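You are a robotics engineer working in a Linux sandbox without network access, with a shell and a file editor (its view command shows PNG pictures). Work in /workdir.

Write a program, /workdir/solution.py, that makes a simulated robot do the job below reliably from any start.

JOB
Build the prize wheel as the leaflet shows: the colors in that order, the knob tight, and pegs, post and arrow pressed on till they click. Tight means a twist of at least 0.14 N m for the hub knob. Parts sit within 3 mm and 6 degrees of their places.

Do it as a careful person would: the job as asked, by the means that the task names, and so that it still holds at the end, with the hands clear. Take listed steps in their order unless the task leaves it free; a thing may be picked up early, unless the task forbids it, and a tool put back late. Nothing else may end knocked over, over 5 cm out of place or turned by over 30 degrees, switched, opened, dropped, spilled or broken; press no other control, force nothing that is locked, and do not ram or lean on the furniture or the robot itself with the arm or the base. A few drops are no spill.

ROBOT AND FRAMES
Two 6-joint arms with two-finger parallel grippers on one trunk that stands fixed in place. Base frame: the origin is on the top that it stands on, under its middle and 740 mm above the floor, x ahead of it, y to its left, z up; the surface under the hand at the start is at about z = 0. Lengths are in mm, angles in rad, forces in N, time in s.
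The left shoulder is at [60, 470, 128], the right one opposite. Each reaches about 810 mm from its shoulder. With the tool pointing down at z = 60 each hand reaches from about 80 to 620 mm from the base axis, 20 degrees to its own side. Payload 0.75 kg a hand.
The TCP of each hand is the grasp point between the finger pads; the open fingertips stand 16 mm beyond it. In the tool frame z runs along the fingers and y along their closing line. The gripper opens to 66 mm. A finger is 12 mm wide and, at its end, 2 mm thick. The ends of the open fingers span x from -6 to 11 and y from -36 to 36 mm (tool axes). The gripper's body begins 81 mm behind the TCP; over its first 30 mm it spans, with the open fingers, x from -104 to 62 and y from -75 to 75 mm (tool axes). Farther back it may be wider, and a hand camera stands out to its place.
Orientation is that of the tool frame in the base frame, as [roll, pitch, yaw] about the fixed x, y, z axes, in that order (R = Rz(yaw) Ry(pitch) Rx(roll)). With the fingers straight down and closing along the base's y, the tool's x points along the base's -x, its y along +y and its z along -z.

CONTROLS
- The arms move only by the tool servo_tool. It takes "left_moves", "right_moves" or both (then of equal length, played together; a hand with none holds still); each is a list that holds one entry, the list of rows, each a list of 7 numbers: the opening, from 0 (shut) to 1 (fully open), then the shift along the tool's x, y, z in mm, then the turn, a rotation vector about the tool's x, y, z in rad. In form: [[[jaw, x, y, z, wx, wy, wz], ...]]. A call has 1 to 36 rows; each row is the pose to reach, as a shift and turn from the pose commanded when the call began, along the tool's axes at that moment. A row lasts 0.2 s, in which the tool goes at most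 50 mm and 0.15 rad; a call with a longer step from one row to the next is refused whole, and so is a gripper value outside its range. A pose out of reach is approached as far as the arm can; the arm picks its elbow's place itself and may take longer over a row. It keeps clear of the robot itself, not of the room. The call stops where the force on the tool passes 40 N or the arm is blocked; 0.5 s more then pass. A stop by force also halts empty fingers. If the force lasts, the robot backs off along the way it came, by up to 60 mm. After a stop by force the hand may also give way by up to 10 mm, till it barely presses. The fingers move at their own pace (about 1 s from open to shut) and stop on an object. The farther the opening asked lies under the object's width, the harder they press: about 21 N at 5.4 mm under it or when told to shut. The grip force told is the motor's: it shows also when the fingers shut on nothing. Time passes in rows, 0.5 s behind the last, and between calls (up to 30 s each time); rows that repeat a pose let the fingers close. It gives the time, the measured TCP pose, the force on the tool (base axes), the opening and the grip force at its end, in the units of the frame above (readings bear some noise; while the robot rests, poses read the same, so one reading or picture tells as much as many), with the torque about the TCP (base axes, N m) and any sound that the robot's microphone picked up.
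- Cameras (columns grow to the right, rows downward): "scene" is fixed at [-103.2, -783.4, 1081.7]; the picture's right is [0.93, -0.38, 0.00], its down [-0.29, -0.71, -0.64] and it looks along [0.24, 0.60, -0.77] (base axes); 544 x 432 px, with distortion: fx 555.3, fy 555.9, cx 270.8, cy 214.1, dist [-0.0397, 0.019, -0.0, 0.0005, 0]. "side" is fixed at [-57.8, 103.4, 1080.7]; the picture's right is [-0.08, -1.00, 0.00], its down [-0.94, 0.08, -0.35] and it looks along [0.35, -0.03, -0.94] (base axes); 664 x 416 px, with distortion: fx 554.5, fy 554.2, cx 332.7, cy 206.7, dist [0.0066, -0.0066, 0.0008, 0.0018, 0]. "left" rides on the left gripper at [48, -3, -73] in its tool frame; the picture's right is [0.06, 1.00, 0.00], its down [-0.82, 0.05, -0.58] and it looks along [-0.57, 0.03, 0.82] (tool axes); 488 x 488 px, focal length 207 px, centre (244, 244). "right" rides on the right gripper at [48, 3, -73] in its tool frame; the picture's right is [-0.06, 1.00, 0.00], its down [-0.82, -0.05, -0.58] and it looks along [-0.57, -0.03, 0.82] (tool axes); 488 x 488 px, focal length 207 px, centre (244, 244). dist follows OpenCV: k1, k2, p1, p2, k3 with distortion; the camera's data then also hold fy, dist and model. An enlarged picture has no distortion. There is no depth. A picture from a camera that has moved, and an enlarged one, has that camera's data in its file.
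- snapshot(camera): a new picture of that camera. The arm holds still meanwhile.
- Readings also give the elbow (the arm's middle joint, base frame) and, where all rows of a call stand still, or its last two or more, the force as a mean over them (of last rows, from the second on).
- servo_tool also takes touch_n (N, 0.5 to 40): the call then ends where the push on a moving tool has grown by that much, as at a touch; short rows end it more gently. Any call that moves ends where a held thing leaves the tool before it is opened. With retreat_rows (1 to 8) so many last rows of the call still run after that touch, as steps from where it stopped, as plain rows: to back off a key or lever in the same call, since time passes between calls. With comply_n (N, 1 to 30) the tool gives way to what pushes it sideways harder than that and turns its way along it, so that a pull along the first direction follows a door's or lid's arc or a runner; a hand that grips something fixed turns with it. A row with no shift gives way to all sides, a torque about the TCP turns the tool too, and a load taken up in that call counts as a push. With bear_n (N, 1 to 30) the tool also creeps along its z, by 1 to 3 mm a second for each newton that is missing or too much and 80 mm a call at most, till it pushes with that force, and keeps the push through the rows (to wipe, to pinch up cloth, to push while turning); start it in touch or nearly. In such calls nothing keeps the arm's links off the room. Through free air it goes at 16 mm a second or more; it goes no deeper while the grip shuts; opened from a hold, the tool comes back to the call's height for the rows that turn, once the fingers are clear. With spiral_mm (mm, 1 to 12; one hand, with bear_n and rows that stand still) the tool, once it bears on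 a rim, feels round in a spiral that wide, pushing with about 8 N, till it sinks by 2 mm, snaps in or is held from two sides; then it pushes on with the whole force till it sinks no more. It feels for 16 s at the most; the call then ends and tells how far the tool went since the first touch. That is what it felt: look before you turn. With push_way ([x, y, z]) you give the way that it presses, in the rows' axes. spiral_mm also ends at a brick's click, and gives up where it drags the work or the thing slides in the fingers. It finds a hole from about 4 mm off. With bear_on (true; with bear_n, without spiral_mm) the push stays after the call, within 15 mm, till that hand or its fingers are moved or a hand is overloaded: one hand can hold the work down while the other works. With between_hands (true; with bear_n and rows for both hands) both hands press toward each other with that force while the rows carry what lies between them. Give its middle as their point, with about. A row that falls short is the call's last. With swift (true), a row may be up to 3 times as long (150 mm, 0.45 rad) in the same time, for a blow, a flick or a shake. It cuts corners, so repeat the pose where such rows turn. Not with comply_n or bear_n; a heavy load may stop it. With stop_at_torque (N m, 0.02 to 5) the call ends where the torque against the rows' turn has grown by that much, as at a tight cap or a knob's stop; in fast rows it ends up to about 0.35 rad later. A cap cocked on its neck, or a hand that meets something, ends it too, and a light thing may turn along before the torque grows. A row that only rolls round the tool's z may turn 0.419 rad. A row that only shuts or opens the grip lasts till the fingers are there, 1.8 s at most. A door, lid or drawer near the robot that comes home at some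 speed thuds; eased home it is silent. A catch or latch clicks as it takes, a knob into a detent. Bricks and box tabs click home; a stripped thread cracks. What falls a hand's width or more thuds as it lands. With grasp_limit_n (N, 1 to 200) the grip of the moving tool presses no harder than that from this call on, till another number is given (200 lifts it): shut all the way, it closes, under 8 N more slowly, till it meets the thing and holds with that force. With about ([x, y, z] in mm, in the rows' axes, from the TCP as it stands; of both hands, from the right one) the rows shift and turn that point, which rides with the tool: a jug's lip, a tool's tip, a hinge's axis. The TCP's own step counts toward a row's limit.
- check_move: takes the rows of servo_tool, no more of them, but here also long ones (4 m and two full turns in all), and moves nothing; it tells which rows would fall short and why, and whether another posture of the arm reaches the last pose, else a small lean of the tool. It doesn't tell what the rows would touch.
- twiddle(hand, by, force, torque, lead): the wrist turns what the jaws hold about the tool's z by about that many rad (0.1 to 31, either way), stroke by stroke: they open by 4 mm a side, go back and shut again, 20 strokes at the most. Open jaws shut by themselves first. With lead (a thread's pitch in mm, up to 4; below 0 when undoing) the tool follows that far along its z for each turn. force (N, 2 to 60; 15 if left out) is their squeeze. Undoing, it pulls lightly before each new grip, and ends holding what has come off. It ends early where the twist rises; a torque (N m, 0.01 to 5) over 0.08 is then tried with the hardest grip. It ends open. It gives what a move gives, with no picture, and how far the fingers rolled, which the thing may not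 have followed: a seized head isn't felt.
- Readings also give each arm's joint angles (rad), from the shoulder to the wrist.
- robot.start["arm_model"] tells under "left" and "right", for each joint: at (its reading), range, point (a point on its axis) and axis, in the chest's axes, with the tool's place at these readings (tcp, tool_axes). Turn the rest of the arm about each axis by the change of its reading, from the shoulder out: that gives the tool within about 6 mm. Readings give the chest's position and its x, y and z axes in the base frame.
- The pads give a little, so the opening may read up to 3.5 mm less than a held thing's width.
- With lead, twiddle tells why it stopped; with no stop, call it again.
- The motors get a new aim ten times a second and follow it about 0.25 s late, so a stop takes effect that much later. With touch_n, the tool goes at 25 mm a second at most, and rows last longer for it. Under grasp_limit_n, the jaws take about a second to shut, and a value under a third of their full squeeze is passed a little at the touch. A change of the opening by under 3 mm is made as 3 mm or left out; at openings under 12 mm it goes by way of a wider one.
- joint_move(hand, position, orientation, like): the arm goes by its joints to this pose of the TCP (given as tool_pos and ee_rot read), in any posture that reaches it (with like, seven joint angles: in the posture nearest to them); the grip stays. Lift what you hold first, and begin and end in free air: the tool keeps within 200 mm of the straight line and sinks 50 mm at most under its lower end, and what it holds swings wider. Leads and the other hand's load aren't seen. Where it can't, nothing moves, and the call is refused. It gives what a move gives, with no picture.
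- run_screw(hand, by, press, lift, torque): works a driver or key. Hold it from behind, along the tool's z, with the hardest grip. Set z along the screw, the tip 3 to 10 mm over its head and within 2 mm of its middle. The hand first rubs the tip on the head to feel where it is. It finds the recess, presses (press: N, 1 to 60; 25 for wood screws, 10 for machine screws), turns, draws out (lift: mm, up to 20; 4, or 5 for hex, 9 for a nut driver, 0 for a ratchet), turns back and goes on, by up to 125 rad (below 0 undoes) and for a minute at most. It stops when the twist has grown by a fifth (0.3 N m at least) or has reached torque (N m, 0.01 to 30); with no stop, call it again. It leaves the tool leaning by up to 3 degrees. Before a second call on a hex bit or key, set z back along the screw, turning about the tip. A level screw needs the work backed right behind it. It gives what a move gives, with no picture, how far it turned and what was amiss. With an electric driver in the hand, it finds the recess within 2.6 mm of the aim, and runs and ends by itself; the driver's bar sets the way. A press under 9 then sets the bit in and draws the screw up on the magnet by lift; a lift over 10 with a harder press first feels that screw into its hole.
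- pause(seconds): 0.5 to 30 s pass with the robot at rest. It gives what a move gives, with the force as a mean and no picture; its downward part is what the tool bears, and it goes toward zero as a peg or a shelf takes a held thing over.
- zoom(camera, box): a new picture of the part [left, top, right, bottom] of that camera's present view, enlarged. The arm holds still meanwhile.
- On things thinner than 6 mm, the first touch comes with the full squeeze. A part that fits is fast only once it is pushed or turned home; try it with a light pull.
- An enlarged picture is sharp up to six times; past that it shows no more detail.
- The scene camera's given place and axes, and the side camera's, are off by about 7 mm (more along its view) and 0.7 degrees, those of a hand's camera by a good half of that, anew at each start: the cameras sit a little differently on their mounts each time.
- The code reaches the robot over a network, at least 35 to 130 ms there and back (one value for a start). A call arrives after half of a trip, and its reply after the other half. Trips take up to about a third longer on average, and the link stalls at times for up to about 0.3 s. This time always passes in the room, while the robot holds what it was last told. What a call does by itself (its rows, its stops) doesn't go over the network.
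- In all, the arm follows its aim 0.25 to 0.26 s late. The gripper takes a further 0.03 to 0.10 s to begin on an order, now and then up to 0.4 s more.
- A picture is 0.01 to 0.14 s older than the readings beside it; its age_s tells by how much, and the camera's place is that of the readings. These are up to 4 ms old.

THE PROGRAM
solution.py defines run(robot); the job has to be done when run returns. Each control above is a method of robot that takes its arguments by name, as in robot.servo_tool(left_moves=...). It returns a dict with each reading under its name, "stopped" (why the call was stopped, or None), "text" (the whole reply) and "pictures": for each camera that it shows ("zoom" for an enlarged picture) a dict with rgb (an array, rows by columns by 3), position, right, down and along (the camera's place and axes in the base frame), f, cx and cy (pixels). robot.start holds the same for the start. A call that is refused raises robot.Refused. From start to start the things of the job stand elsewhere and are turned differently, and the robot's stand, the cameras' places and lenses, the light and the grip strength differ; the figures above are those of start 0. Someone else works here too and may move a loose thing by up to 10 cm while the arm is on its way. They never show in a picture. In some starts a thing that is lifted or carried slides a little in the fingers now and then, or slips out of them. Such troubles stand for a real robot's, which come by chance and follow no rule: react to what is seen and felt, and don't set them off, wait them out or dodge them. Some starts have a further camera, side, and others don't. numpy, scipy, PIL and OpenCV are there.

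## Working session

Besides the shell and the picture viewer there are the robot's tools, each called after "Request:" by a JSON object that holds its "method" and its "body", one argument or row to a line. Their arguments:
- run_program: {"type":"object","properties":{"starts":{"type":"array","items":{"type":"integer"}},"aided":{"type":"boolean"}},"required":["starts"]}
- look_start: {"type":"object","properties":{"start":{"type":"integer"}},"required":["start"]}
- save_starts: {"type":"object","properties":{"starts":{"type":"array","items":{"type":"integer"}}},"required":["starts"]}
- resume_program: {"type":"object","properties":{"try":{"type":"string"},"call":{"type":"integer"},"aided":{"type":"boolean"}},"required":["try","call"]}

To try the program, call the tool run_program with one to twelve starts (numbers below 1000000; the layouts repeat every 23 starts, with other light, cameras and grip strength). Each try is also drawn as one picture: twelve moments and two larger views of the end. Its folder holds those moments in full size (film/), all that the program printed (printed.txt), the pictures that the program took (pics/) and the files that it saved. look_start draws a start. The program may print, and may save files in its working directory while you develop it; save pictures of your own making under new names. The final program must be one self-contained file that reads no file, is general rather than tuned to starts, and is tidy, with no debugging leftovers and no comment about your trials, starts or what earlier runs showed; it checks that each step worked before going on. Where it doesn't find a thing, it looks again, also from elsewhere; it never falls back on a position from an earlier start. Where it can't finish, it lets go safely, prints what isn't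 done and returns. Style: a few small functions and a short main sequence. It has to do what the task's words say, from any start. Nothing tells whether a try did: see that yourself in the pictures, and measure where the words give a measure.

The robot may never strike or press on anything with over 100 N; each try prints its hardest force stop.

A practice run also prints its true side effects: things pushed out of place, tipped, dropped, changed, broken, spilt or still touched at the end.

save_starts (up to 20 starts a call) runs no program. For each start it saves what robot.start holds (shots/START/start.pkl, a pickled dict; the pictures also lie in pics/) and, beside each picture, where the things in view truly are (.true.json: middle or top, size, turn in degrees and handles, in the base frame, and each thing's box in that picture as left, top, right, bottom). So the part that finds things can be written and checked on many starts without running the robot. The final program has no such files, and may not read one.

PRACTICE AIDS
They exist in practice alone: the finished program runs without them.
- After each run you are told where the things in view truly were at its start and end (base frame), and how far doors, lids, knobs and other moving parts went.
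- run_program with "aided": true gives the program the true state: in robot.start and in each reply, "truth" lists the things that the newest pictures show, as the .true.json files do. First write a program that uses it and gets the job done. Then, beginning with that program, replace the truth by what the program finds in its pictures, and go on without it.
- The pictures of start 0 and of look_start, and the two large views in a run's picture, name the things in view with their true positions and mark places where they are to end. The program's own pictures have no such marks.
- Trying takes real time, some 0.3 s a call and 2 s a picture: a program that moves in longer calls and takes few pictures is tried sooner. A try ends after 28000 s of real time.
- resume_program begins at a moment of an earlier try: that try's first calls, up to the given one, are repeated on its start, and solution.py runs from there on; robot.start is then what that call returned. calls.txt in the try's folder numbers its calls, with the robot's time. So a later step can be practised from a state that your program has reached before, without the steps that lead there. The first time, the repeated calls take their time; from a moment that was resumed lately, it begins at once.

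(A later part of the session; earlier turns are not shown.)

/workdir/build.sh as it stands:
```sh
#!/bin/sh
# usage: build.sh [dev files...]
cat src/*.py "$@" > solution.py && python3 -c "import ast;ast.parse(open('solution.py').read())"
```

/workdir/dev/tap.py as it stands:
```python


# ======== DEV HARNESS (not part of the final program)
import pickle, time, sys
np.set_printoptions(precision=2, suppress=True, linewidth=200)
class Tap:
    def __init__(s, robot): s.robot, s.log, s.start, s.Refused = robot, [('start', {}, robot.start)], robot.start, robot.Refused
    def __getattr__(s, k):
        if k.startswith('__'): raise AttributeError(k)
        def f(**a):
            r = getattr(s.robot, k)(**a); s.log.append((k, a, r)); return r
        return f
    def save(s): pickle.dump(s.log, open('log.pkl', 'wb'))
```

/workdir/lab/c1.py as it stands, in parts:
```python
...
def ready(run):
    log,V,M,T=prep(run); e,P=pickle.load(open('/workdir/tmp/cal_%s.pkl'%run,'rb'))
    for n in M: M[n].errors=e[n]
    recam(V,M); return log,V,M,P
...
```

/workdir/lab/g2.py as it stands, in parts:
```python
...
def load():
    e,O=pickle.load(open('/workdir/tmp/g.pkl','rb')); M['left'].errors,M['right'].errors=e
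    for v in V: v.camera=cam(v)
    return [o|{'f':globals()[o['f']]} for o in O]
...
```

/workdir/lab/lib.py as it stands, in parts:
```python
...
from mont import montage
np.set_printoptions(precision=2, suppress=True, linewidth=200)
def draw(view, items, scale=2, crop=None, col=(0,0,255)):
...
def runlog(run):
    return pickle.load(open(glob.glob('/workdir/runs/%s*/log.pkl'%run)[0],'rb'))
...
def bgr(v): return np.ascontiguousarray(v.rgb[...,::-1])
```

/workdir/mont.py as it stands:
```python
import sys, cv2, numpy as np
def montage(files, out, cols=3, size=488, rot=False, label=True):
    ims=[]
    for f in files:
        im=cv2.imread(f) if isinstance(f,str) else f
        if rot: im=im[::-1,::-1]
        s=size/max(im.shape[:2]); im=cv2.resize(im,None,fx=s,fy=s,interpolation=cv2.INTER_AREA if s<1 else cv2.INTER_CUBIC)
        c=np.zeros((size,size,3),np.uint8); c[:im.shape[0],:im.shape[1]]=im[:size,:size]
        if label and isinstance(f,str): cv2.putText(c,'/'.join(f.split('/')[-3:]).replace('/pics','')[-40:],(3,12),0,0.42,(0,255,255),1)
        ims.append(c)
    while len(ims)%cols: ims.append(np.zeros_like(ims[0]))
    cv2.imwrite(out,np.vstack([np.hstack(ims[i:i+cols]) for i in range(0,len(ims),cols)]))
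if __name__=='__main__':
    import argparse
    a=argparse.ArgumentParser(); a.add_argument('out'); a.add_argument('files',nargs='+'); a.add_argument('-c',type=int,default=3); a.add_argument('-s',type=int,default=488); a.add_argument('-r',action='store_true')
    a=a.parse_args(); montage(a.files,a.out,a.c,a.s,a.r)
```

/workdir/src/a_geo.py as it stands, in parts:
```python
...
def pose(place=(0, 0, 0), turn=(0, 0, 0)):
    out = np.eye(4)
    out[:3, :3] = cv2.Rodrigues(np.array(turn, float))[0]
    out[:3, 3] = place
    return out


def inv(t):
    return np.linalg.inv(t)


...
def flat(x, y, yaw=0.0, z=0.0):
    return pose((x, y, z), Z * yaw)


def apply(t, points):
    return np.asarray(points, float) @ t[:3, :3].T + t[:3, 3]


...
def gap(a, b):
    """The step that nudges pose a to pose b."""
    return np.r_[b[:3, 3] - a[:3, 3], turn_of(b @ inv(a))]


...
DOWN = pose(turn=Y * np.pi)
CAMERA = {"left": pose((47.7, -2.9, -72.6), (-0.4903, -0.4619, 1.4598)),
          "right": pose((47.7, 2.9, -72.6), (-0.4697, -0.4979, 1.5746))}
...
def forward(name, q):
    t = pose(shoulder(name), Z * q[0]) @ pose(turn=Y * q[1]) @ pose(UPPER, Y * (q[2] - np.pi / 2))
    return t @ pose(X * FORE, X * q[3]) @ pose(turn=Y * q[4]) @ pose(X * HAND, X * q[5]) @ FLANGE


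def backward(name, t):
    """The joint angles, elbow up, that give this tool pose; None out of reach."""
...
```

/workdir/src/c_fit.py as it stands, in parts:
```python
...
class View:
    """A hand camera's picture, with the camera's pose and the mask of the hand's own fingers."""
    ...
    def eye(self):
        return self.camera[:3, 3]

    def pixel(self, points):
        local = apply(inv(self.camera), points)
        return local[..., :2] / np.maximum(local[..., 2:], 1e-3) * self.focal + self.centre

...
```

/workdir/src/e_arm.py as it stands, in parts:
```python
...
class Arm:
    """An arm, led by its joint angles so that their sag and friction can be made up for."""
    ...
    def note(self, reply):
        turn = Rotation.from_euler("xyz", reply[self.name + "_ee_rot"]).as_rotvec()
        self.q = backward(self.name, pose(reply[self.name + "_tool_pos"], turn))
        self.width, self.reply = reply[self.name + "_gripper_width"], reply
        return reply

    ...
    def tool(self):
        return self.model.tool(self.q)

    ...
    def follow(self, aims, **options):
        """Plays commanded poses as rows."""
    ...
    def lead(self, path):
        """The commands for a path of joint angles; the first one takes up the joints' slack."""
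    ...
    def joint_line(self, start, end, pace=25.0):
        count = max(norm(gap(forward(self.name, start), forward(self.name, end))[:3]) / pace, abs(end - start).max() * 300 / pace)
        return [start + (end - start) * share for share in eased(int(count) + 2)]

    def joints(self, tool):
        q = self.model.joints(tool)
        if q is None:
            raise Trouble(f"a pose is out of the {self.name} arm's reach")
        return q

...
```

```bash
cd /workdir/lab; cat > st3.py <<'EOF'
from lib import *
def jr(n,r):
    a=np.array(r[n+'_joint angles'])[[0,1,3,4,5,6]]
    return a*([-1,1,1,-1,1,-1] if n=='left' else 1)
def tq(n,r): return pose(r[n+'_tool_pos'],Rotation.from_euler('xyz',r[n+'_ee_rot']).as_rotvec())
for run in ('010_start3','010_start5'):
    log=runlog(run); D=[]
    for k,(m,a,r) in enumerate(log):
        if m=='snapshot':
            n=a['camera']; v=View(r['pictures'][n],n,66); p=log[k-1][2]
            Tc=v.camera@inv(CAMERA[n]); D.append(np.r_[gap(Tc,tq(n,p))*[1,1,1,1e3,1e3,1e3],(jr(n,p)-v.q)*1e3,gap(Tc,forward(n,jr(n,p)))[:3]])
    D=np.array(D); print(run); print(D[:8].round(1)); print(D.std(0).round(2))
log=runlog('011'); n='right'
for m,a,r in log[3:22]:
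    if m=='servo_tool': print(jr(n,r), ((backward(n,tq(n,r))-jr(n,r))*1e3).round(1), r['right_tool_pos'], forward(n,jr(n,r))[:3,3].round(1))
EOF
sed -i 's/precision=2/precision=3/' lib.py; python3 st3.py
```

```text
010_start3
[[-0.4 -0.1 -0.3 -1.9  0.3  0.6  1.   0.8  0.9 -1.3  0.7  1.6 -0.2  0.1 -0.5]
 [-0.3  0.2 -0.4 -1.8  0.7  0.8  0.7 -1.   2.4 -2.5 -1.5  2.2 -0.3 -0.1 -0.3]
 [-0.4  0.1  0.1 -2.5 -0.8 -0.2  0.3 -1.   3.5 -1.3 -1.2  0.4 -0.3  0.1 -0.5]
 [-0.5 -0.1 -0.2 -2.6  0.4 -0.1 -0.5 -0.3  0.8 -2.6 -1.   0.2 -0.6 -0.5 -0.1]
 [-0.1 -0.1 -0.  -1.9  0.8 -0.6 -1.6  0.4 -0.5  0.8 -1.4 -2.5 -0.3 -0.4  0.3]
 [-0.8  0.  -0.2 -3.4  0.7  0.9 -1.4 -0.5 -0.4 -1.1 -0.8 -0.3 -0.4 -0.3  0.2]
 [-0.4 -0.2 -0.1 -2.2 -0.7 -0.6 -0.1 -0.6  3.8 -1.  -2.7  1.  -0.2 -0.1 -0.8]
 [-0.2  0.2 -0.1 -2.7  1.5 -0.6 -0.5 -0.7  2.8 -1.1 -3.9 -1.7 -0.3 -0.5 -0.5]]
[0.66 0.22 0.24 0.62 0.79 0.68 1.72 3.62 6.96 1.55 4.56 3.03 0.77 0.25 0.42]
010_start5
[[-0.7  0.2  0.  -0.5  0.1  0.3  1.2 -0.8 -0.3 -0.1  1.5  1.2 -0.3  0.4  0.3]
 [-0.8  0.4  0.  -0.3 -1.   0.   0.7 -0.4 -0.5 -0.4  0.3  2.2  0.   0.2  0.3]
 [-0.6  0.6 -0.1  0.5  0.2 -0.4  0.3 -1.2  2.9  0.7 -1.7  2.   0.1  0.3 -0.2]
 [-0.4  0.5 -0.3 -0.3  1.   0.1  0.3 -0.4 -0.1 -0.4  0.2  0.6 -0.   0.1  0.2]
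 [-0.3  0.3  0.1 -0.6  0.6  0.5 -1.9  1.  -0.3  1.7  2.1 -2.5 -0.3  0.2 -0.4]
 [-0.5  0.6  0.  -0.8  0.   1.1 -0.9  0.2 -0.6  0.2  1.1  0.2 -0.2  0.1  0.2]
 [-0.7  0.3 -0.1 -0.4 -0.   0.8 -0.3 -3.   8.  -0.8 -2.9  0.9 -0.6  0.2 -0.6]
 [-0.1  0.4 -0.2  0.2  0.4  0.8 -0.2 -1.3  4.4 -2.6 -2.8 -0.4 -0.5 -0.2 -0.7]]
[0.69 0.63 0.35 0.76 0.56 0.48 1.97 1.89 4.25 1.67 2.43 3.19 0.61 0.4  0.54]
[-0.15   0.827  0.792  0.002  1.525  0.   ] [-0.5 -2.2  2.6 -0.4 -0.7  0. ] [614.0, -553.7, 73.3] [ 614.3 -553.4   72.8]
[-0.15   0.82   0.798  0.002  1.525  0.   ] [-0.4  0.1 -1.  -0.4  1.5  1.2] [613.3, -553.5, 75.2] [ 613.4 -553.2   74.9]
[-0.15   0.822  0.789 -0.002  1.531 -0.002] [ 0.3 -2.6  4.5  0.4 -4.4  2.9] [614.0, -553.9, 76.6] [ 613.9 -554.1   76.5]
[-0.15   0.819  0.803 -0.003  1.517  0.   ] [ 0.4 -2.1  3.6 -0.6 -2.9  1.2] [613.8, -554.2, 74.1] [ 613.9 -554.3   74. ]
[-0.15   0.822  0.796  0.     1.529 -0.003] [ 0.3 -3.   5.4  0.4 -3.8 -0.2] [612.7, -553.3, 74.5] [ 612.9 -553.6   74.4]
[-0.15   0.826  0.785  0.     1.531  0.002] [-0.3 -2.3  3.6  0.6 -3.7  1.2] [614.7, -553.9, 75.7] [ 614.6 -553.8   75.5]
[-0.148  0.819  0.799 -0.002  1.522 -0.005] [-0.3 -3.3  6.9  0.4 -4.   0.4] [613.4, -553.0, 75.0] [ 613.9 -553.    75.2]
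[-0.148  0.822  0.805  0.002  1.511  0.   ] [-0.5 -2.3  4.4 -0.4 -1.5  2. ] [614.2, -552.6, 71.7] [ 614.8 -552.3   71.7]
[-0.148  0.826  0.838  0.002  1.478  0.   ] [-0.6 -2.5  2.8 -0.4 -2.6  1.8] [613.8, -552.6, 60.2] [ 613.8 -552.2   59.6]
[-0.152  0.824  0.792  0.002  1.529  0.005] [ 1.  -1.8  2.  -0.4 -1.7  1.5] [613.6, -553.9, 74.9] [ 613.5 -554.4   74.5]
[-0.152  0.827  0.801  0.002  1.517  0.005] [ 1.  -1.6  3.7 -0.4 -2.5  1.5] [613.7, -553.9, 69.9] [ 613.8 -554.4   70.1]
[-0.152  0.829  0.827  0.003  1.487  0.005] [ 0.4 -3.1  4.5  0.6 -0.8  0.7] [613.4, -553.8, 61.6] [ 614.  -554.3   61.2]
[-0.15   0.82   0.801  0.002  1.52   0.002] [-0.9  0.1 -0.6 -0.4 -0.8  0.6] [614.0, -553.9, 74.2] [ 613.8 -553.3   74. ]
[-0.15   0.831  0.784  0.002  1.536  0.002] [-0.2  0.5 -3.7 -0.4  2.8 -0.7] [613.8, -553.5, 73.8] [ 613.6 -553.3   73. ]
[-0.15   0.831  0.798  0.002  1.524  0.002] [ 0.9 -1.8  0.4 -0.4 -1.   2.4] [613.3, -552.8, 69.7] [ 613.  -553.2   68.8]
[-0.15   0.819  0.791  0.     1.532  0.   ] [-0.7 -3.2  4.3 -0.4 -2.5  0.9] [613.2, -554.1, 78.1] [ 613.5 -553.7   77.6]
[-0.15   0.822  0.801  0.002  1.518 -0.002] [ 0.1 -1.5  2.8 -0.4 -0.8  0.6] [613.7, -553.3, 72.9] [ 614.1 -553.3   72.9]
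[-0.15   0.826  0.801  0.002  1.518 -0.002] [ 0.4 -3.4  4.6 -0.4 -2.6  0.9] [613.6, -553.1, 71.2] [ 613.9 -553.3   70.7]
[-0.148  0.822  0.794  0.     1.524 -0.002] [-1.4 -3.4  4.2  0.6 -2.1  0.1] [614.1, -553.3, 75.7] [ 614.5 -552.7   75. ]
```

```bash
cd /workdir && cat > dev/e12.py <<'EOF'
def run(robot):
    robot=Tap(robot); out=[]; rng=np.random.default_rng(0)
    try:
        A=Arm(robot,'right'); n=A.name
        def rec(tag,q): out.append((tag,q,A.q,np.array(A.reply['right_joint angles'])[[0,1,3,4,5,6]]))
        def cmd(tag,qs): A.follow([forward(n,q) for q in qs]); rec(tag,qs[-1])
        def jm(tag,q):
            A.aim=forward(n,q); e=Rotation.from_matrix(A.aim[:3,:3]).as_euler('xyz')
            A.note(robot.joint_move(hand=n,position=A.aim[:3,3].tolist(),orientation=e.tolist(),like=[float(a) for a in A.reply['right_joint angles']])); rec(tag,q)
        T=flat(60+530*np.cos(-0.15),-470+530*np.sin(-0.15),0.3,90)@DOWN
        a=A.lead(A.joint_line(A.goal,A.joints(T))); A.follow(a); q0=A.goal
        d=np.array([1,1,1,1,-1,1.]); s=q0-d*0.07
        for k in range(8): cmd('same',[s,s,s,(s+q0)/2,q0,q0,q0])
        for k in range(5): cmd('hold',[q0,q0,q0])
        for k in range(2): A.note(robot.pause(seconds=3)); rec('pause',q0)
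        q=q0
        for k in range(30): q=q+np.eye(6)[2]*0.002; cmd('elbow',[q,q,q])
        for k in range(25): q=q+np.eye(6)[1]*0.002; cmd('shoulder',[q,q,q])
        for k in range(20): q=q+np.eye(6)[0]*0.001; cmd('waist',[q,q,q])
        for k in range(10):
            q=q0+rng.uniform(-.004,.004,6); jm('away',s); jm('jm',q)
    finally:
        pickle.dump(out,open('out.pkl','wb')); robot.save()
EOF
./build.sh dev/tap.py dev/e12.py
```

```text
(no output)
```

Request:
{"method": "run_program", "body": {
  "starts": [0],
  "aided": true
}}

```text
start 0: the program ran to its end; ended at 142 s after 112 calls; force stops 0; side effects: none; picture: runs/013_start0/film.png
truly, at the start (base frame, mm): wheel base middle [324.0, 51.0, 37.0], turned -95.0 degrees; thrust bearing middle [53.0, 115.0, 6.0], turned -16.0 degrees; prize wheel disc middle [381.0, 354.0, 15.0], turned -94.0 degrees; red wedge middle [137.0, -272.0, 7.0], turned 130.0 degrees; blue wedge middle [369.0, -173.0, 7.0], turned 117.0 degrees; yellow wedge middle [282.0, -290.0, 7.0], turned 101.0 degrees; purple wedge middle [434.0, -289.0, 7.0], turned -62.0 degrees; orange wedge middle [476.0, -113.0, 7.0], turned -95.0 degrees; green wedge middle [130.0, -76.0, 7.0], turned 77.0 degrees; wheel peg middle [195.0, 186.0, 7.0], turned 112.0 degrees; wheel peg middle [123.0, 103.0, 7.0], turned 83.0 degrees; wheel peg middle [486.0, -13.0, 7.0], turned 56.0 degrees; wheel peg middle [366.0, 213.0, 7.0], turned 80.0 degrees; wheel peg middle [520.0, 87.0, 7.0], turned -51.0 degrees; wheel peg middle [491.0, 35.0, 7.0], turned 142.0 degrees; hub knob middle [117.0, 287.0, 11.0], turned -166.0 degrees
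truly, at the end (base frame, mm): wheel base middle [324.0, 51.0, 37.0], turned -95.0 degrees; thrust bearing middle [53.0, 115.0, 6.0], turned -16.0 degrees; prize wheel disc middle [381.0, 354.0, 15.0], turned -94.0 degrees; red wedge middle [137.0, -272.0, 7.0], turned 130.0 degrees; blue wedge middle [369.0, -173.0, 7.0], turned 117.0 degrees; yellow wedge middle [282.0, -290.0, 7.0], turned 101.0 degrees; purple wedge middle [434.0, -289.0, 7.0], turned -62.0 degrees; orange wedge middle [476.0, -113.0, 7.0], turned -95.0 degrees; green wedge middle [130.0, -76.0, 7.0], turned 77.0 degrees; wheel peg middle [195.0, 186.0, 7.0], turned 112.0 degrees; wheel peg middle [123.0, 103.0, 7.0], turned 83.0 degrees; wheel peg middle [486.0, -13.0, 7.0], turned 56.0 degrees; wheel peg middle [366.0, 213.0, 7.0], turned 80.0 degrees; wheel peg middle [520.0, 87.0, 7.0], turned -51.0 degrees; wheel peg middle [491.0, 35.0, 7.0], turned 142.0 degrees; hub knob middle [117.0, 287.0, 11.0], turned -166.0 degrees
```

```bash
cd /workdir/lab; cat > st4.py <<'EOF'
from lib import *
o=pickle.load(open(glob.glob('/workdir/runs/013*/out.pkl')[0],'rb'))
last=None
for tag,c,q,j in o:
    if tag=='away': continue
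    j=np.round(j/(2*np.pi/4096))*2*np.pi/4096
    if tag!=last: print(tag)
    last=tag
    print(' '.join('%5.1f'%x for x in (j-c)*1e3),'|',' '.join('%5.1f'%x for x in (q-j)*1e3),'|',' '.join('%5.1f'%x for x in gap(forward('right',c),forward('right',q))[:3]))
EOF
python3 st4.py
```

```text
same
 -1.9  -2.3  20.2  -7.7 -13.2  -4.1 |   0.3  -1.7   1.8   1.3   0.0   1.8 |  -2.7  -1.7  -4.4
 -4.9  -3.9  23.2  -3.1 -14.8  -8.7 |   0.3  -0.6   1.2  -0.6   0.8  -1.0 |  -3.3  -2.7  -4.9
 -1.9   8.4  -1.3  -3.1   3.6  -2.5 |   0.6  -2.5   3.5   0.1  -2.1   2.0 |  -1.2  -1.1  -3.8
 -3.4   2.3   9.4  -4.6  -2.5  -4.1 |   0.2  -3.4   2.7   0.1  -2.9   0.9 |  -2.1  -2.3  -3.0
 -0.3  -3.9  18.6  -7.7 -10.2  -4.1 |   0.8  -2.0   2.6   1.3  -0.5   1.8 |  -2.8  -0.6  -3.2
  2.7   2.3   0.2  -4.6   3.6  -4.1 |  -2.1   0.7   1.2  -0.8  -0.7  -0.3 |  -1.1  -0.6  -2.0
  2.7   2.3   4.8  -1.5   3.6   3.6 |  -0.1  -1.7   4.2  -0.9  -4.5  -1.2 |  -1.8   1.2  -3.0
 -4.9   6.9  -5.9  -0.0   9.8  -7.1 |   0.0  -1.3   0.7  -0.7  -0.5   0.7 |  -1.2  -2.6  -1.4
hold
 -4.9   6.9  -5.9  -0.0   9.8  -7.1 |   0.1  -2.0   3.3  -0.7  -2.4   0.8 |  -1.4  -2.5  -1.8
 -4.9   8.4  -5.9  -0.0   9.8  -7.1 |   0.0  -0.6  -0.5   0.2   1.2   0.6 |  -1.3  -2.4  -2.2
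 -4.9   8.4  -5.9  -0.0   9.8  -7.1 |   0.2  -0.9   1.1   0.2  -0.0   0.8 |  -1.4  -2.3  -2.5
 -4.9   8.4  -4.4  -0.0   9.8  -7.1 |   0.1  -2.0   2.8   0.2  -2.2   0.7 |  -1.7  -2.3  -2.9
 -3.4   8.4  -4.4  -0.0   9.8  -7.1 |  -1.1  -1.1   2.2  -0.3  -1.6  -0.9 |  -1.7  -2.2  -3.2
pause
 -3.4   9.9  -4.4  -0.0   9.8  -7.1 |  -0.8  -1.1   1.5   0.6   0.2  -0.6 |  -1.9  -1.8  -3.8
 -3.4   9.9  -4.4  -0.0   9.8  -7.1 |  -0.8  -1.1   3.9   0.6  -2.2  -0.7 |  -2.0  -1.8  -4.5
elbow
 -3.4   9.9  -3.3  -0.0   6.7  -7.1 |  -0.5  -1.7   4.4   0.6  -2.2  -0.4 |  -1.8  -1.7  -4.7
 -3.4   9.9   5.4  -0.0   0.6  -7.1 |  -0.1  -0.9   1.5  -0.2  -0.6   0.2 |  -2.3  -1.5  -6.8
 -3.4   9.9   5.0  -0.0  -2.5  -7.1 |   0.0  -1.5   5.1  -0.2  -2.0   0.3 |  -2.1  -1.5  -7.4
 -3.4   9.9   6.0  -0.0  -5.6  -7.1 |   0.2   0.9   1.1  -0.2  -0.5   0.4 |  -1.3  -1.6  -7.8
 -1.9  11.5   4.0  -0.0  -1.0  -7.1 |   0.2  -1.0   1.4  -0.6   0.3   2.0 |  -1.8  -0.8  -7.1
 -1.9  11.5   2.0  -0.0  -1.0  -7.1 |   0.3  -1.3   2.7  -0.6  -0.6   2.2 |  -1.4  -0.7  -6.7
 -1.9  11.5   3.1  -0.0  -1.0  -7.1 |   0.1  -1.2   0.5   0.3  -1.1   1.9 |  -1.0  -0.7  -6.5
 -1.9  11.5   1.1  -0.0  -1.0  -7.1 |   0.4  -1.1   1.7  -0.6  -0.6   0.3 |  -1.0  -0.8  -6.3
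 -1.9  11.5   0.6  -0.0  -2.5   0.5 |  -0.1  -1.3   2.1   0.5  -0.5   1.0 |  -0.7  -0.8  -6.2
 -1.9  11.5  -1.4  -0.0  -1.0   0.5 |   0.6  -0.6   1.3   0.1  -0.9   1.8 |  -0.2  -0.6  -5.7
 -1.9  11.5  -1.8  -0.0  -1.0   0.5 |   0.4  -0.8   4.2   0.1  -3.0   1.6 |  -0.4  -0.7  -6.3
 -1.9  11.5  -2.3  -1.5  -1.0   0.5 |   0.7   0.1   2.1   0.8  -1.5   2.0 |  -0.1  -0.8  -6.0
 -1.9  14.5  -4.3  -1.5  -1.0   0.5 |   0.7  -2.4   0.8   1.3   0.6   1.9 |   0.2  -0.7  -5.3
 -0.3  14.5  -0.2  -1.5  -2.5   0.5 |  -0.5  -3.0   1.2   0.4   0.2   2.4 |  -0.5  -0.6  -6.4
 -0.3  14.5  -2.2  -1.5   0.6   0.5 |  -0.3  -3.0   2.0  -0.4  -1.8   2.8 |  -0.4  -0.7  -6.0
 -0.3  14.5   2.0  -1.5  -1.0   0.5 |  -0.3  -2.3   1.4   0.1  -0.8   2.8 |  -1.2  -0.5  -7.4
 -0.3  14.5  -0.0  -1.5  -1.0   0.5 |  -0.4  -2.4   3.0   0.1  -2.2   2.8 |  -0.8  -0.5  -7.2
 -0.3  14.5  -2.0  -1.5  -1.0   0.5 |  -0.5  -1.9   2.5  -0.7  -0.5   2.8 |  -0.6  -0.8  -6.7
 -0.3  14.5  -2.5   1.5  -1.0   0.5 |  -0.3  -2.4   2.6   0.7  -1.6   2.4 |  -0.1   0.1  -6.4
 -0.3  14.5  -4.5   1.5  -1.0   0.5 |  -0.4  -3.1   4.7   0.7  -3.1   2.3 |   0.2   0.1  -6.1
 -1.9  16.1  -6.5   1.5   0.6   0.5 |   0.9  -4.0   4.5  -0.6  -2.3   2.3 |   0.2  -0.3  -5.7
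 -0.3  16.1  -2.4   1.5  -1.0   0.5 |  -0.7  -2.8   1.8  -0.6  -0.9   2.3 |  -0.3  -0.3  -6.7
 -0.3  16.1  -4.4  -0.0   0.6   0.5 |  -0.2  -2.5   1.3   0.2   1.7   3.0 |  -0.5  -0.2  -6.2
 -0.3  16.1  -6.4  -0.0   0.6   0.5 |  -0.0  -2.8   2.5   0.2   0.8   3.1 |  -0.1  -0.1  -5.8
 -0.3  16.1  -2.2  -0.0  -1.0   0.5 |  -0.3  -2.1   1.7   0.6  -0.1   1.0 |  -0.5  -0.1  -7.1
 -0.3  16.1  -2.7  -0.0  -2.5   0.5 |  -0.3  -1.8   2.7   0.6  -1.4   0.9 |  -0.1  -0.2  -7.4
 -0.3  16.1  -4.7  -0.0  -1.0   0.5 |  -0.0  -2.1   4.1   0.1  -3.0   1.3 |   0.1  -0.2  -7.1
 -0.3  16.1  -6.7  -0.0  -1.0   0.5 |  -0.1  -2.8   5.9   0.1  -4.3   1.2 |   0.4  -0.3  -6.7
 -0.3  16.1  -2.6  -0.0  -1.0   0.5 |   0.0  -1.8   3.0  -0.7  -2.2   1.6 |  -0.4  -0.2  -7.5
 -0.3  16.1   0.0  -0.0  -4.0   0.5 |   0.2  -1.7   3.4  -0.6  -2.0   1.8 |  -0.6  -0.1  -8.5
shoulder
 -0.3  15.6   0.0  -1.5   0.6   0.5 |  -0.2  -0.8  -0.6   1.4   0.8   1.6 |  -1.1  -0.1  -7.4
 -0.3  13.6   0.0  -1.5   0.6   0.5 |   0.0  -0.8  -0.3   1.5   0.5   1.7 |  -0.9  -0.0  -6.5
 -0.3  11.6   0.0  -1.5   0.6   0.5 |   0.0  -0.7  -0.1   1.5   0.2   1.7 |  -0.8  -0.1  -5.6
 -0.3   9.6   0.0  -1.5  -2.5   0.5 |   0.6  -1.9   3.0   0.6  -1.2   2.4 |  -0.5   0.0  -4.9
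 -0.3   9.1   0.0  -1.5  -2.5   0.5 |   0.6  -3.5   4.4   0.6  -2.7   2.4 |  -0.5   0.0  -4.2
 -0.3  11.8   0.0  -1.5  -2.5   0.5 |   0.2  -3.4   3.1   0.2  -0.6   2.2 |  -0.8  -0.2  -5.2
 -0.3   9.8   0.0  -1.5  -2.5   0.5 |   0.4  -3.3   3.6   0.2  -1.2   2.4 |  -0.6  -0.1  -4.4
 -0.3   7.8   0.0  -1.5  -2.5   0.5 |   0.4  -3.5   4.9   0.2  -2.4   2.4 |  -0.6  -0.1  -3.6
 -0.3  10.4   0.0  -1.5  -2.5   0.5 |   0.0  -2.7   3.0   0.1  -1.3   0.2 |  -0.6  -0.4  -4.8
 -0.3  11.4   0.0  -0.0  -1.0   0.5 |   0.7  -3.0   3.0   1.1  -1.2   2.6 |  -0.9   0.5  -5.2
 -0.3  12.5  -1.5  -0.0  -1.0   0.5 |   0.9  -1.6   2.5   0.3   0.4   3.1 |  -0.8   0.5  -5.9
 -0.3  10.5  -1.5  -0.0  -1.0   0.5 |   0.8  -0.9   2.1   0.3  -0.0   3.0 |  -0.6   0.4  -5.1
 -0.3  11.6  -1.5  -0.0   0.6   0.5 |   0.6  -1.3   1.6   0.1  -1.4   0.9 |  -0.6   0.3  -5.3
 -0.3   9.6  -3.0  -0.0   0.6   0.5 |   0.8  -0.1   2.7  -0.3  -1.3   1.2 |  -0.4   0.2  -4.8
 -0.3  10.6  -3.0  -0.0   0.6   0.5 |   0.8  -3.0   3.1  -0.3  -1.8   1.2 |  -0.3   0.2  -3.9
 -0.3   8.6  -1.5  -0.0  -1.0   0.5 |   0.8  -2.1   1.9  -0.3  -1.6   1.2 |  -0.1   0.2  -3.5
 -0.3   9.7  -1.5  -0.0  -1.0   0.5 |   1.0  -1.8   2.6  -0.2  -1.1   1.6 |  -0.4   0.4  -4.4
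 -0.3   9.2  -1.5  -0.0  -1.0   0.5 |   1.0  -3.1   2.9  -0.2  -1.7   1.6 |  -0.3   0.3  -3.6
  2.7   7.2  -1.5  -1.5  -2.5   0.5 |  -1.9  -3.2   4.4   1.3  -1.6   1.7 |  -0.2   0.4  -2.9
  2.7  11.4  -1.5  -1.5   6.7   0.5 |  -1.9   0.3   1.1   1.0  -0.5   1.4 |  -2.0   0.6  -5.7
  2.7  14.0  -4.6  -1.5   6.7   0.5 |  -2.0  -2.3   3.0   1.0  -1.3   1.3 |  -1.5   0.5  -5.4
  2.7  15.0  -4.6  -1.5   6.7   0.5 |  -1.2  -3.1   3.7   0.2  -2.5   2.4 |  -1.5   0.8  -5.8
 -0.3  13.0  -4.6  -1.5   3.6   0.5 |   1.5  -2.4   2.6   1.2  -0.9   2.7 |  -0.8   0.6  -4.8
 -0.3  11.0  -6.1  -1.5   3.6   0.5 |   0.6  -1.4   3.3   1.5  -1.9   1.8 |  -0.3   0.2  -4.1
 -0.3  10.6  -6.1  -1.5   3.6   0.5 |   1.0  -2.6   2.9   1.6  -1.9   2.2 |  -0.1   0.4  -3.2
waist
  1.7  10.6  -4.6  -1.5  -2.5   0.5 |  -2.5  -1.4   1.0   1.0  -0.2   1.6 |   0.6  -0.6  -3.8
  0.7  10.6  -4.6  -1.5  -2.5   0.5 |  -2.2  -1.2   1.8   0.6  -0.2   2.0 |   0.4  -1.0  -4.1
 -0.3  10.6  -3.0  -1.5  -2.5   0.5 |  -1.9  -1.5   1.7   0.5  -1.4   1.4 |   0.2  -1.3  -4.4
 -1.3  10.6  -4.6  -1.5  -1.0   0.5 |   1.4   0.3   1.4  -0.2  -1.2   2.9 |   0.3  -0.3  -4.8
 -0.7  13.6  -4.6  -1.5  -1.0   0.5 |  -0.0  -3.4   3.0   0.0  -2.9   0.9 |   0.2  -0.7  -4.9
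 -1.7  13.6  -4.6  -1.5  -1.0   0.5 |   0.1  -3.4   3.3   0.0  -3.3   1.1 |   0.2  -1.2  -5.0
  0.3  13.6  -4.6  -1.5  -1.0   0.5 |   0.0  -2.2   1.7  -1.2  -0.1   2.3 |  -0.0  -0.4  -5.1
 -0.7  13.6  -4.6  -1.5   0.6   0.5 |   0.2  -2.2   1.9  -1.2  -2.0   2.5 |  -0.1  -0.8  -5.2
 -0.1  15.2  -4.6  -1.5   0.6   0.5 |  -0.8  -4.1   3.3  -1.2  -3.0   2.1 |  -0.3  -1.0  -5.4
 -1.1  15.2  -4.6  -1.5   0.6   0.5 |  -0.4  -3.0   2.5   0.2  -1.5   2.3 |  -0.4  -1.0  -5.7
 -2.1  15.2  -4.6  -1.5   0.6   0.5 |  -0.2  -3.5   4.5   0.2  -3.0   2.5 |  -0.7  -1.4  -6.0
 -1.6  15.2  -4.6  -1.5   0.6   3.6 |   0.2  -1.9   1.0  -0.6   0.8  -0.4 |  -0.6  -1.1  -5.8
 -1.1  15.2  -6.1  -0.0   6.7  -2.5 |   0.8  -1.3   1.9   0.3   0.4   2.8 |  -1.4   0.1  -5.8
 -2.1  16.7  -6.1  -0.0   8.2  -2.5 |   0.5  -4.0   3.6   1.1  -3.4   2.3 |  -1.4  -0.4  -5.7
 -3.1  16.7  -6.1  -0.0   8.2  -2.5 |   0.5  -3.1   2.2   1.1  -3.0   2.3 |  -1.3  -0.9  -5.8
 -4.1  16.7  -6.1  -0.0   8.2  -2.5 |   1.2  -3.2   2.7   0.9  -3.4   1.0 |  -1.3  -1.1  -5.9
 -3.5  16.7  -9.2  -0.0   8.2  -2.5 |  -0.2  -2.7   5.3   1.0  -3.4   1.2 |  -1.3  -1.5  -6.0
 -4.5  16.7  -9.2  -0.0   8.2  -2.5 |   0.0  -2.7   5.5   1.0  -3.7   1.4 |  -1.4  -1.9  -6.1
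 -2.5  18.2  -9.2   1.5   8.2  -2.5 |  -0.0  -3.6   5.1  -0.7  -3.9   0.4 |  -1.2  -0.9  -6.3
 -3.5  18.2  -9.2   1.5   8.2  -2.5 |   0.7  -3.7   5.7  -0.6  -4.3   1.2 |  -1.2  -1.0  -6.4
jm
 -3.0   8.7  -8.4  -3.8  10.3  -5.8 |  -1.0  -2.3   1.6   2.3   0.4   1.7 |  -1.2  -2.2  -1.4
 -4.3   6.6  -4.7  -3.5   7.2  -9.3 |  -0.0  -1.7   1.5   1.9  -0.4   1.1 |  -1.2  -2.4  -1.6
 -3.2   9.1  -9.3  -6.6   8.4  -4.4 |   0.7  -0.4  -0.7   0.6   1.1  -0.2 |  -0.2  -2.5  -1.6
 -1.8   2.9   0.9  -7.7  -0.8  -5.2 |  -0.6  -2.4   4.7   0.7  -1.6   0.7 |  -1.3  -2.5  -2.0
 -4.3   3.2  -2.2  -3.8   2.2  -6.8 |  -0.0   0.4   1.2   0.2   0.8   0.6 |  -0.9  -2.9  -1.6
 -3.4   3.2   0.1  -3.3   0.4  -5.6 |  -0.1  -1.3   1.5  -0.8   0.9   1.8 |  -1.1  -2.5  -1.4
 -1.8   6.8  -7.9  -6.5   9.2  -2.6 |  -0.1  -0.7   1.4   0.5  -0.6   1.4 |  -0.8  -2.1  -1.3
 -4.2   8.2  -8.1  -3.1  10.4  -8.1 |  -0.6  -1.0   0.2   1.9  -1.0   1.3 |  -0.7  -2.7  -1.4
 -1.6   8.8 -11.3  -7.1  11.4  -5.1 |   0.1   0.1   0.6   0.3  -0.7  -0.7 |  -0.3  -2.1  -1.5
 -2.1   5.1  -0.9  -5.4   2.7  -9.7 |  -0.4  -2.0   1.9  -1.1  -1.2   1.4 |  -1.0  -2.5  -1.9
```

```bash
cd /workdir/lab
cat > body.py <<'EOF'
from c1 import *
log,V,M,P=ready('009_start1'); tags=pickle.load(open('/workdir/runs/009_start1/tags.pkl','rb'))[0]
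BOX=eval(sys.argv[1]); ims=[]
for v,t in zip(V,tags):
    if t[0]!='finger': continue
    T=M['left'].tool(t[1]); im=cv2.resize((np.sqrt(bgr(v)/255.)*330).clip(0,255).astype(np.uint8),None,fx=1.5,fy=1.5,interpolation=cv2.INTER_CUBIC)
    for (lo,hi),c in zip(BOX,((0,0,255),(0,255,0),(255,0,0),(0,255,255))):
        C=np.array(list(itertools.product(*zip(lo,hi))),float); px=v.pixel(apply(T,C))*1.5
        for i in range(8):
            for j in (1,2,4):
                if not i&j: cv2.line(im,tuple(px[i].astype(int)),tuple(px[i|j].astype(int)),c,1,cv2.LINE_AA)
    ims.append(im[::-1,::-1])
montage(ims,'/workdir/tmp/a.png',2,732)
EOF
python3 body.py "[((-33,-76,-111),(33,76,-81)),((-104,-45,-111),(-30,45,-81)),((-135,-45,-170),(40,45,-111)),((30,-25,-110),(72,25,-58))]"
```

```text
(no output)
```

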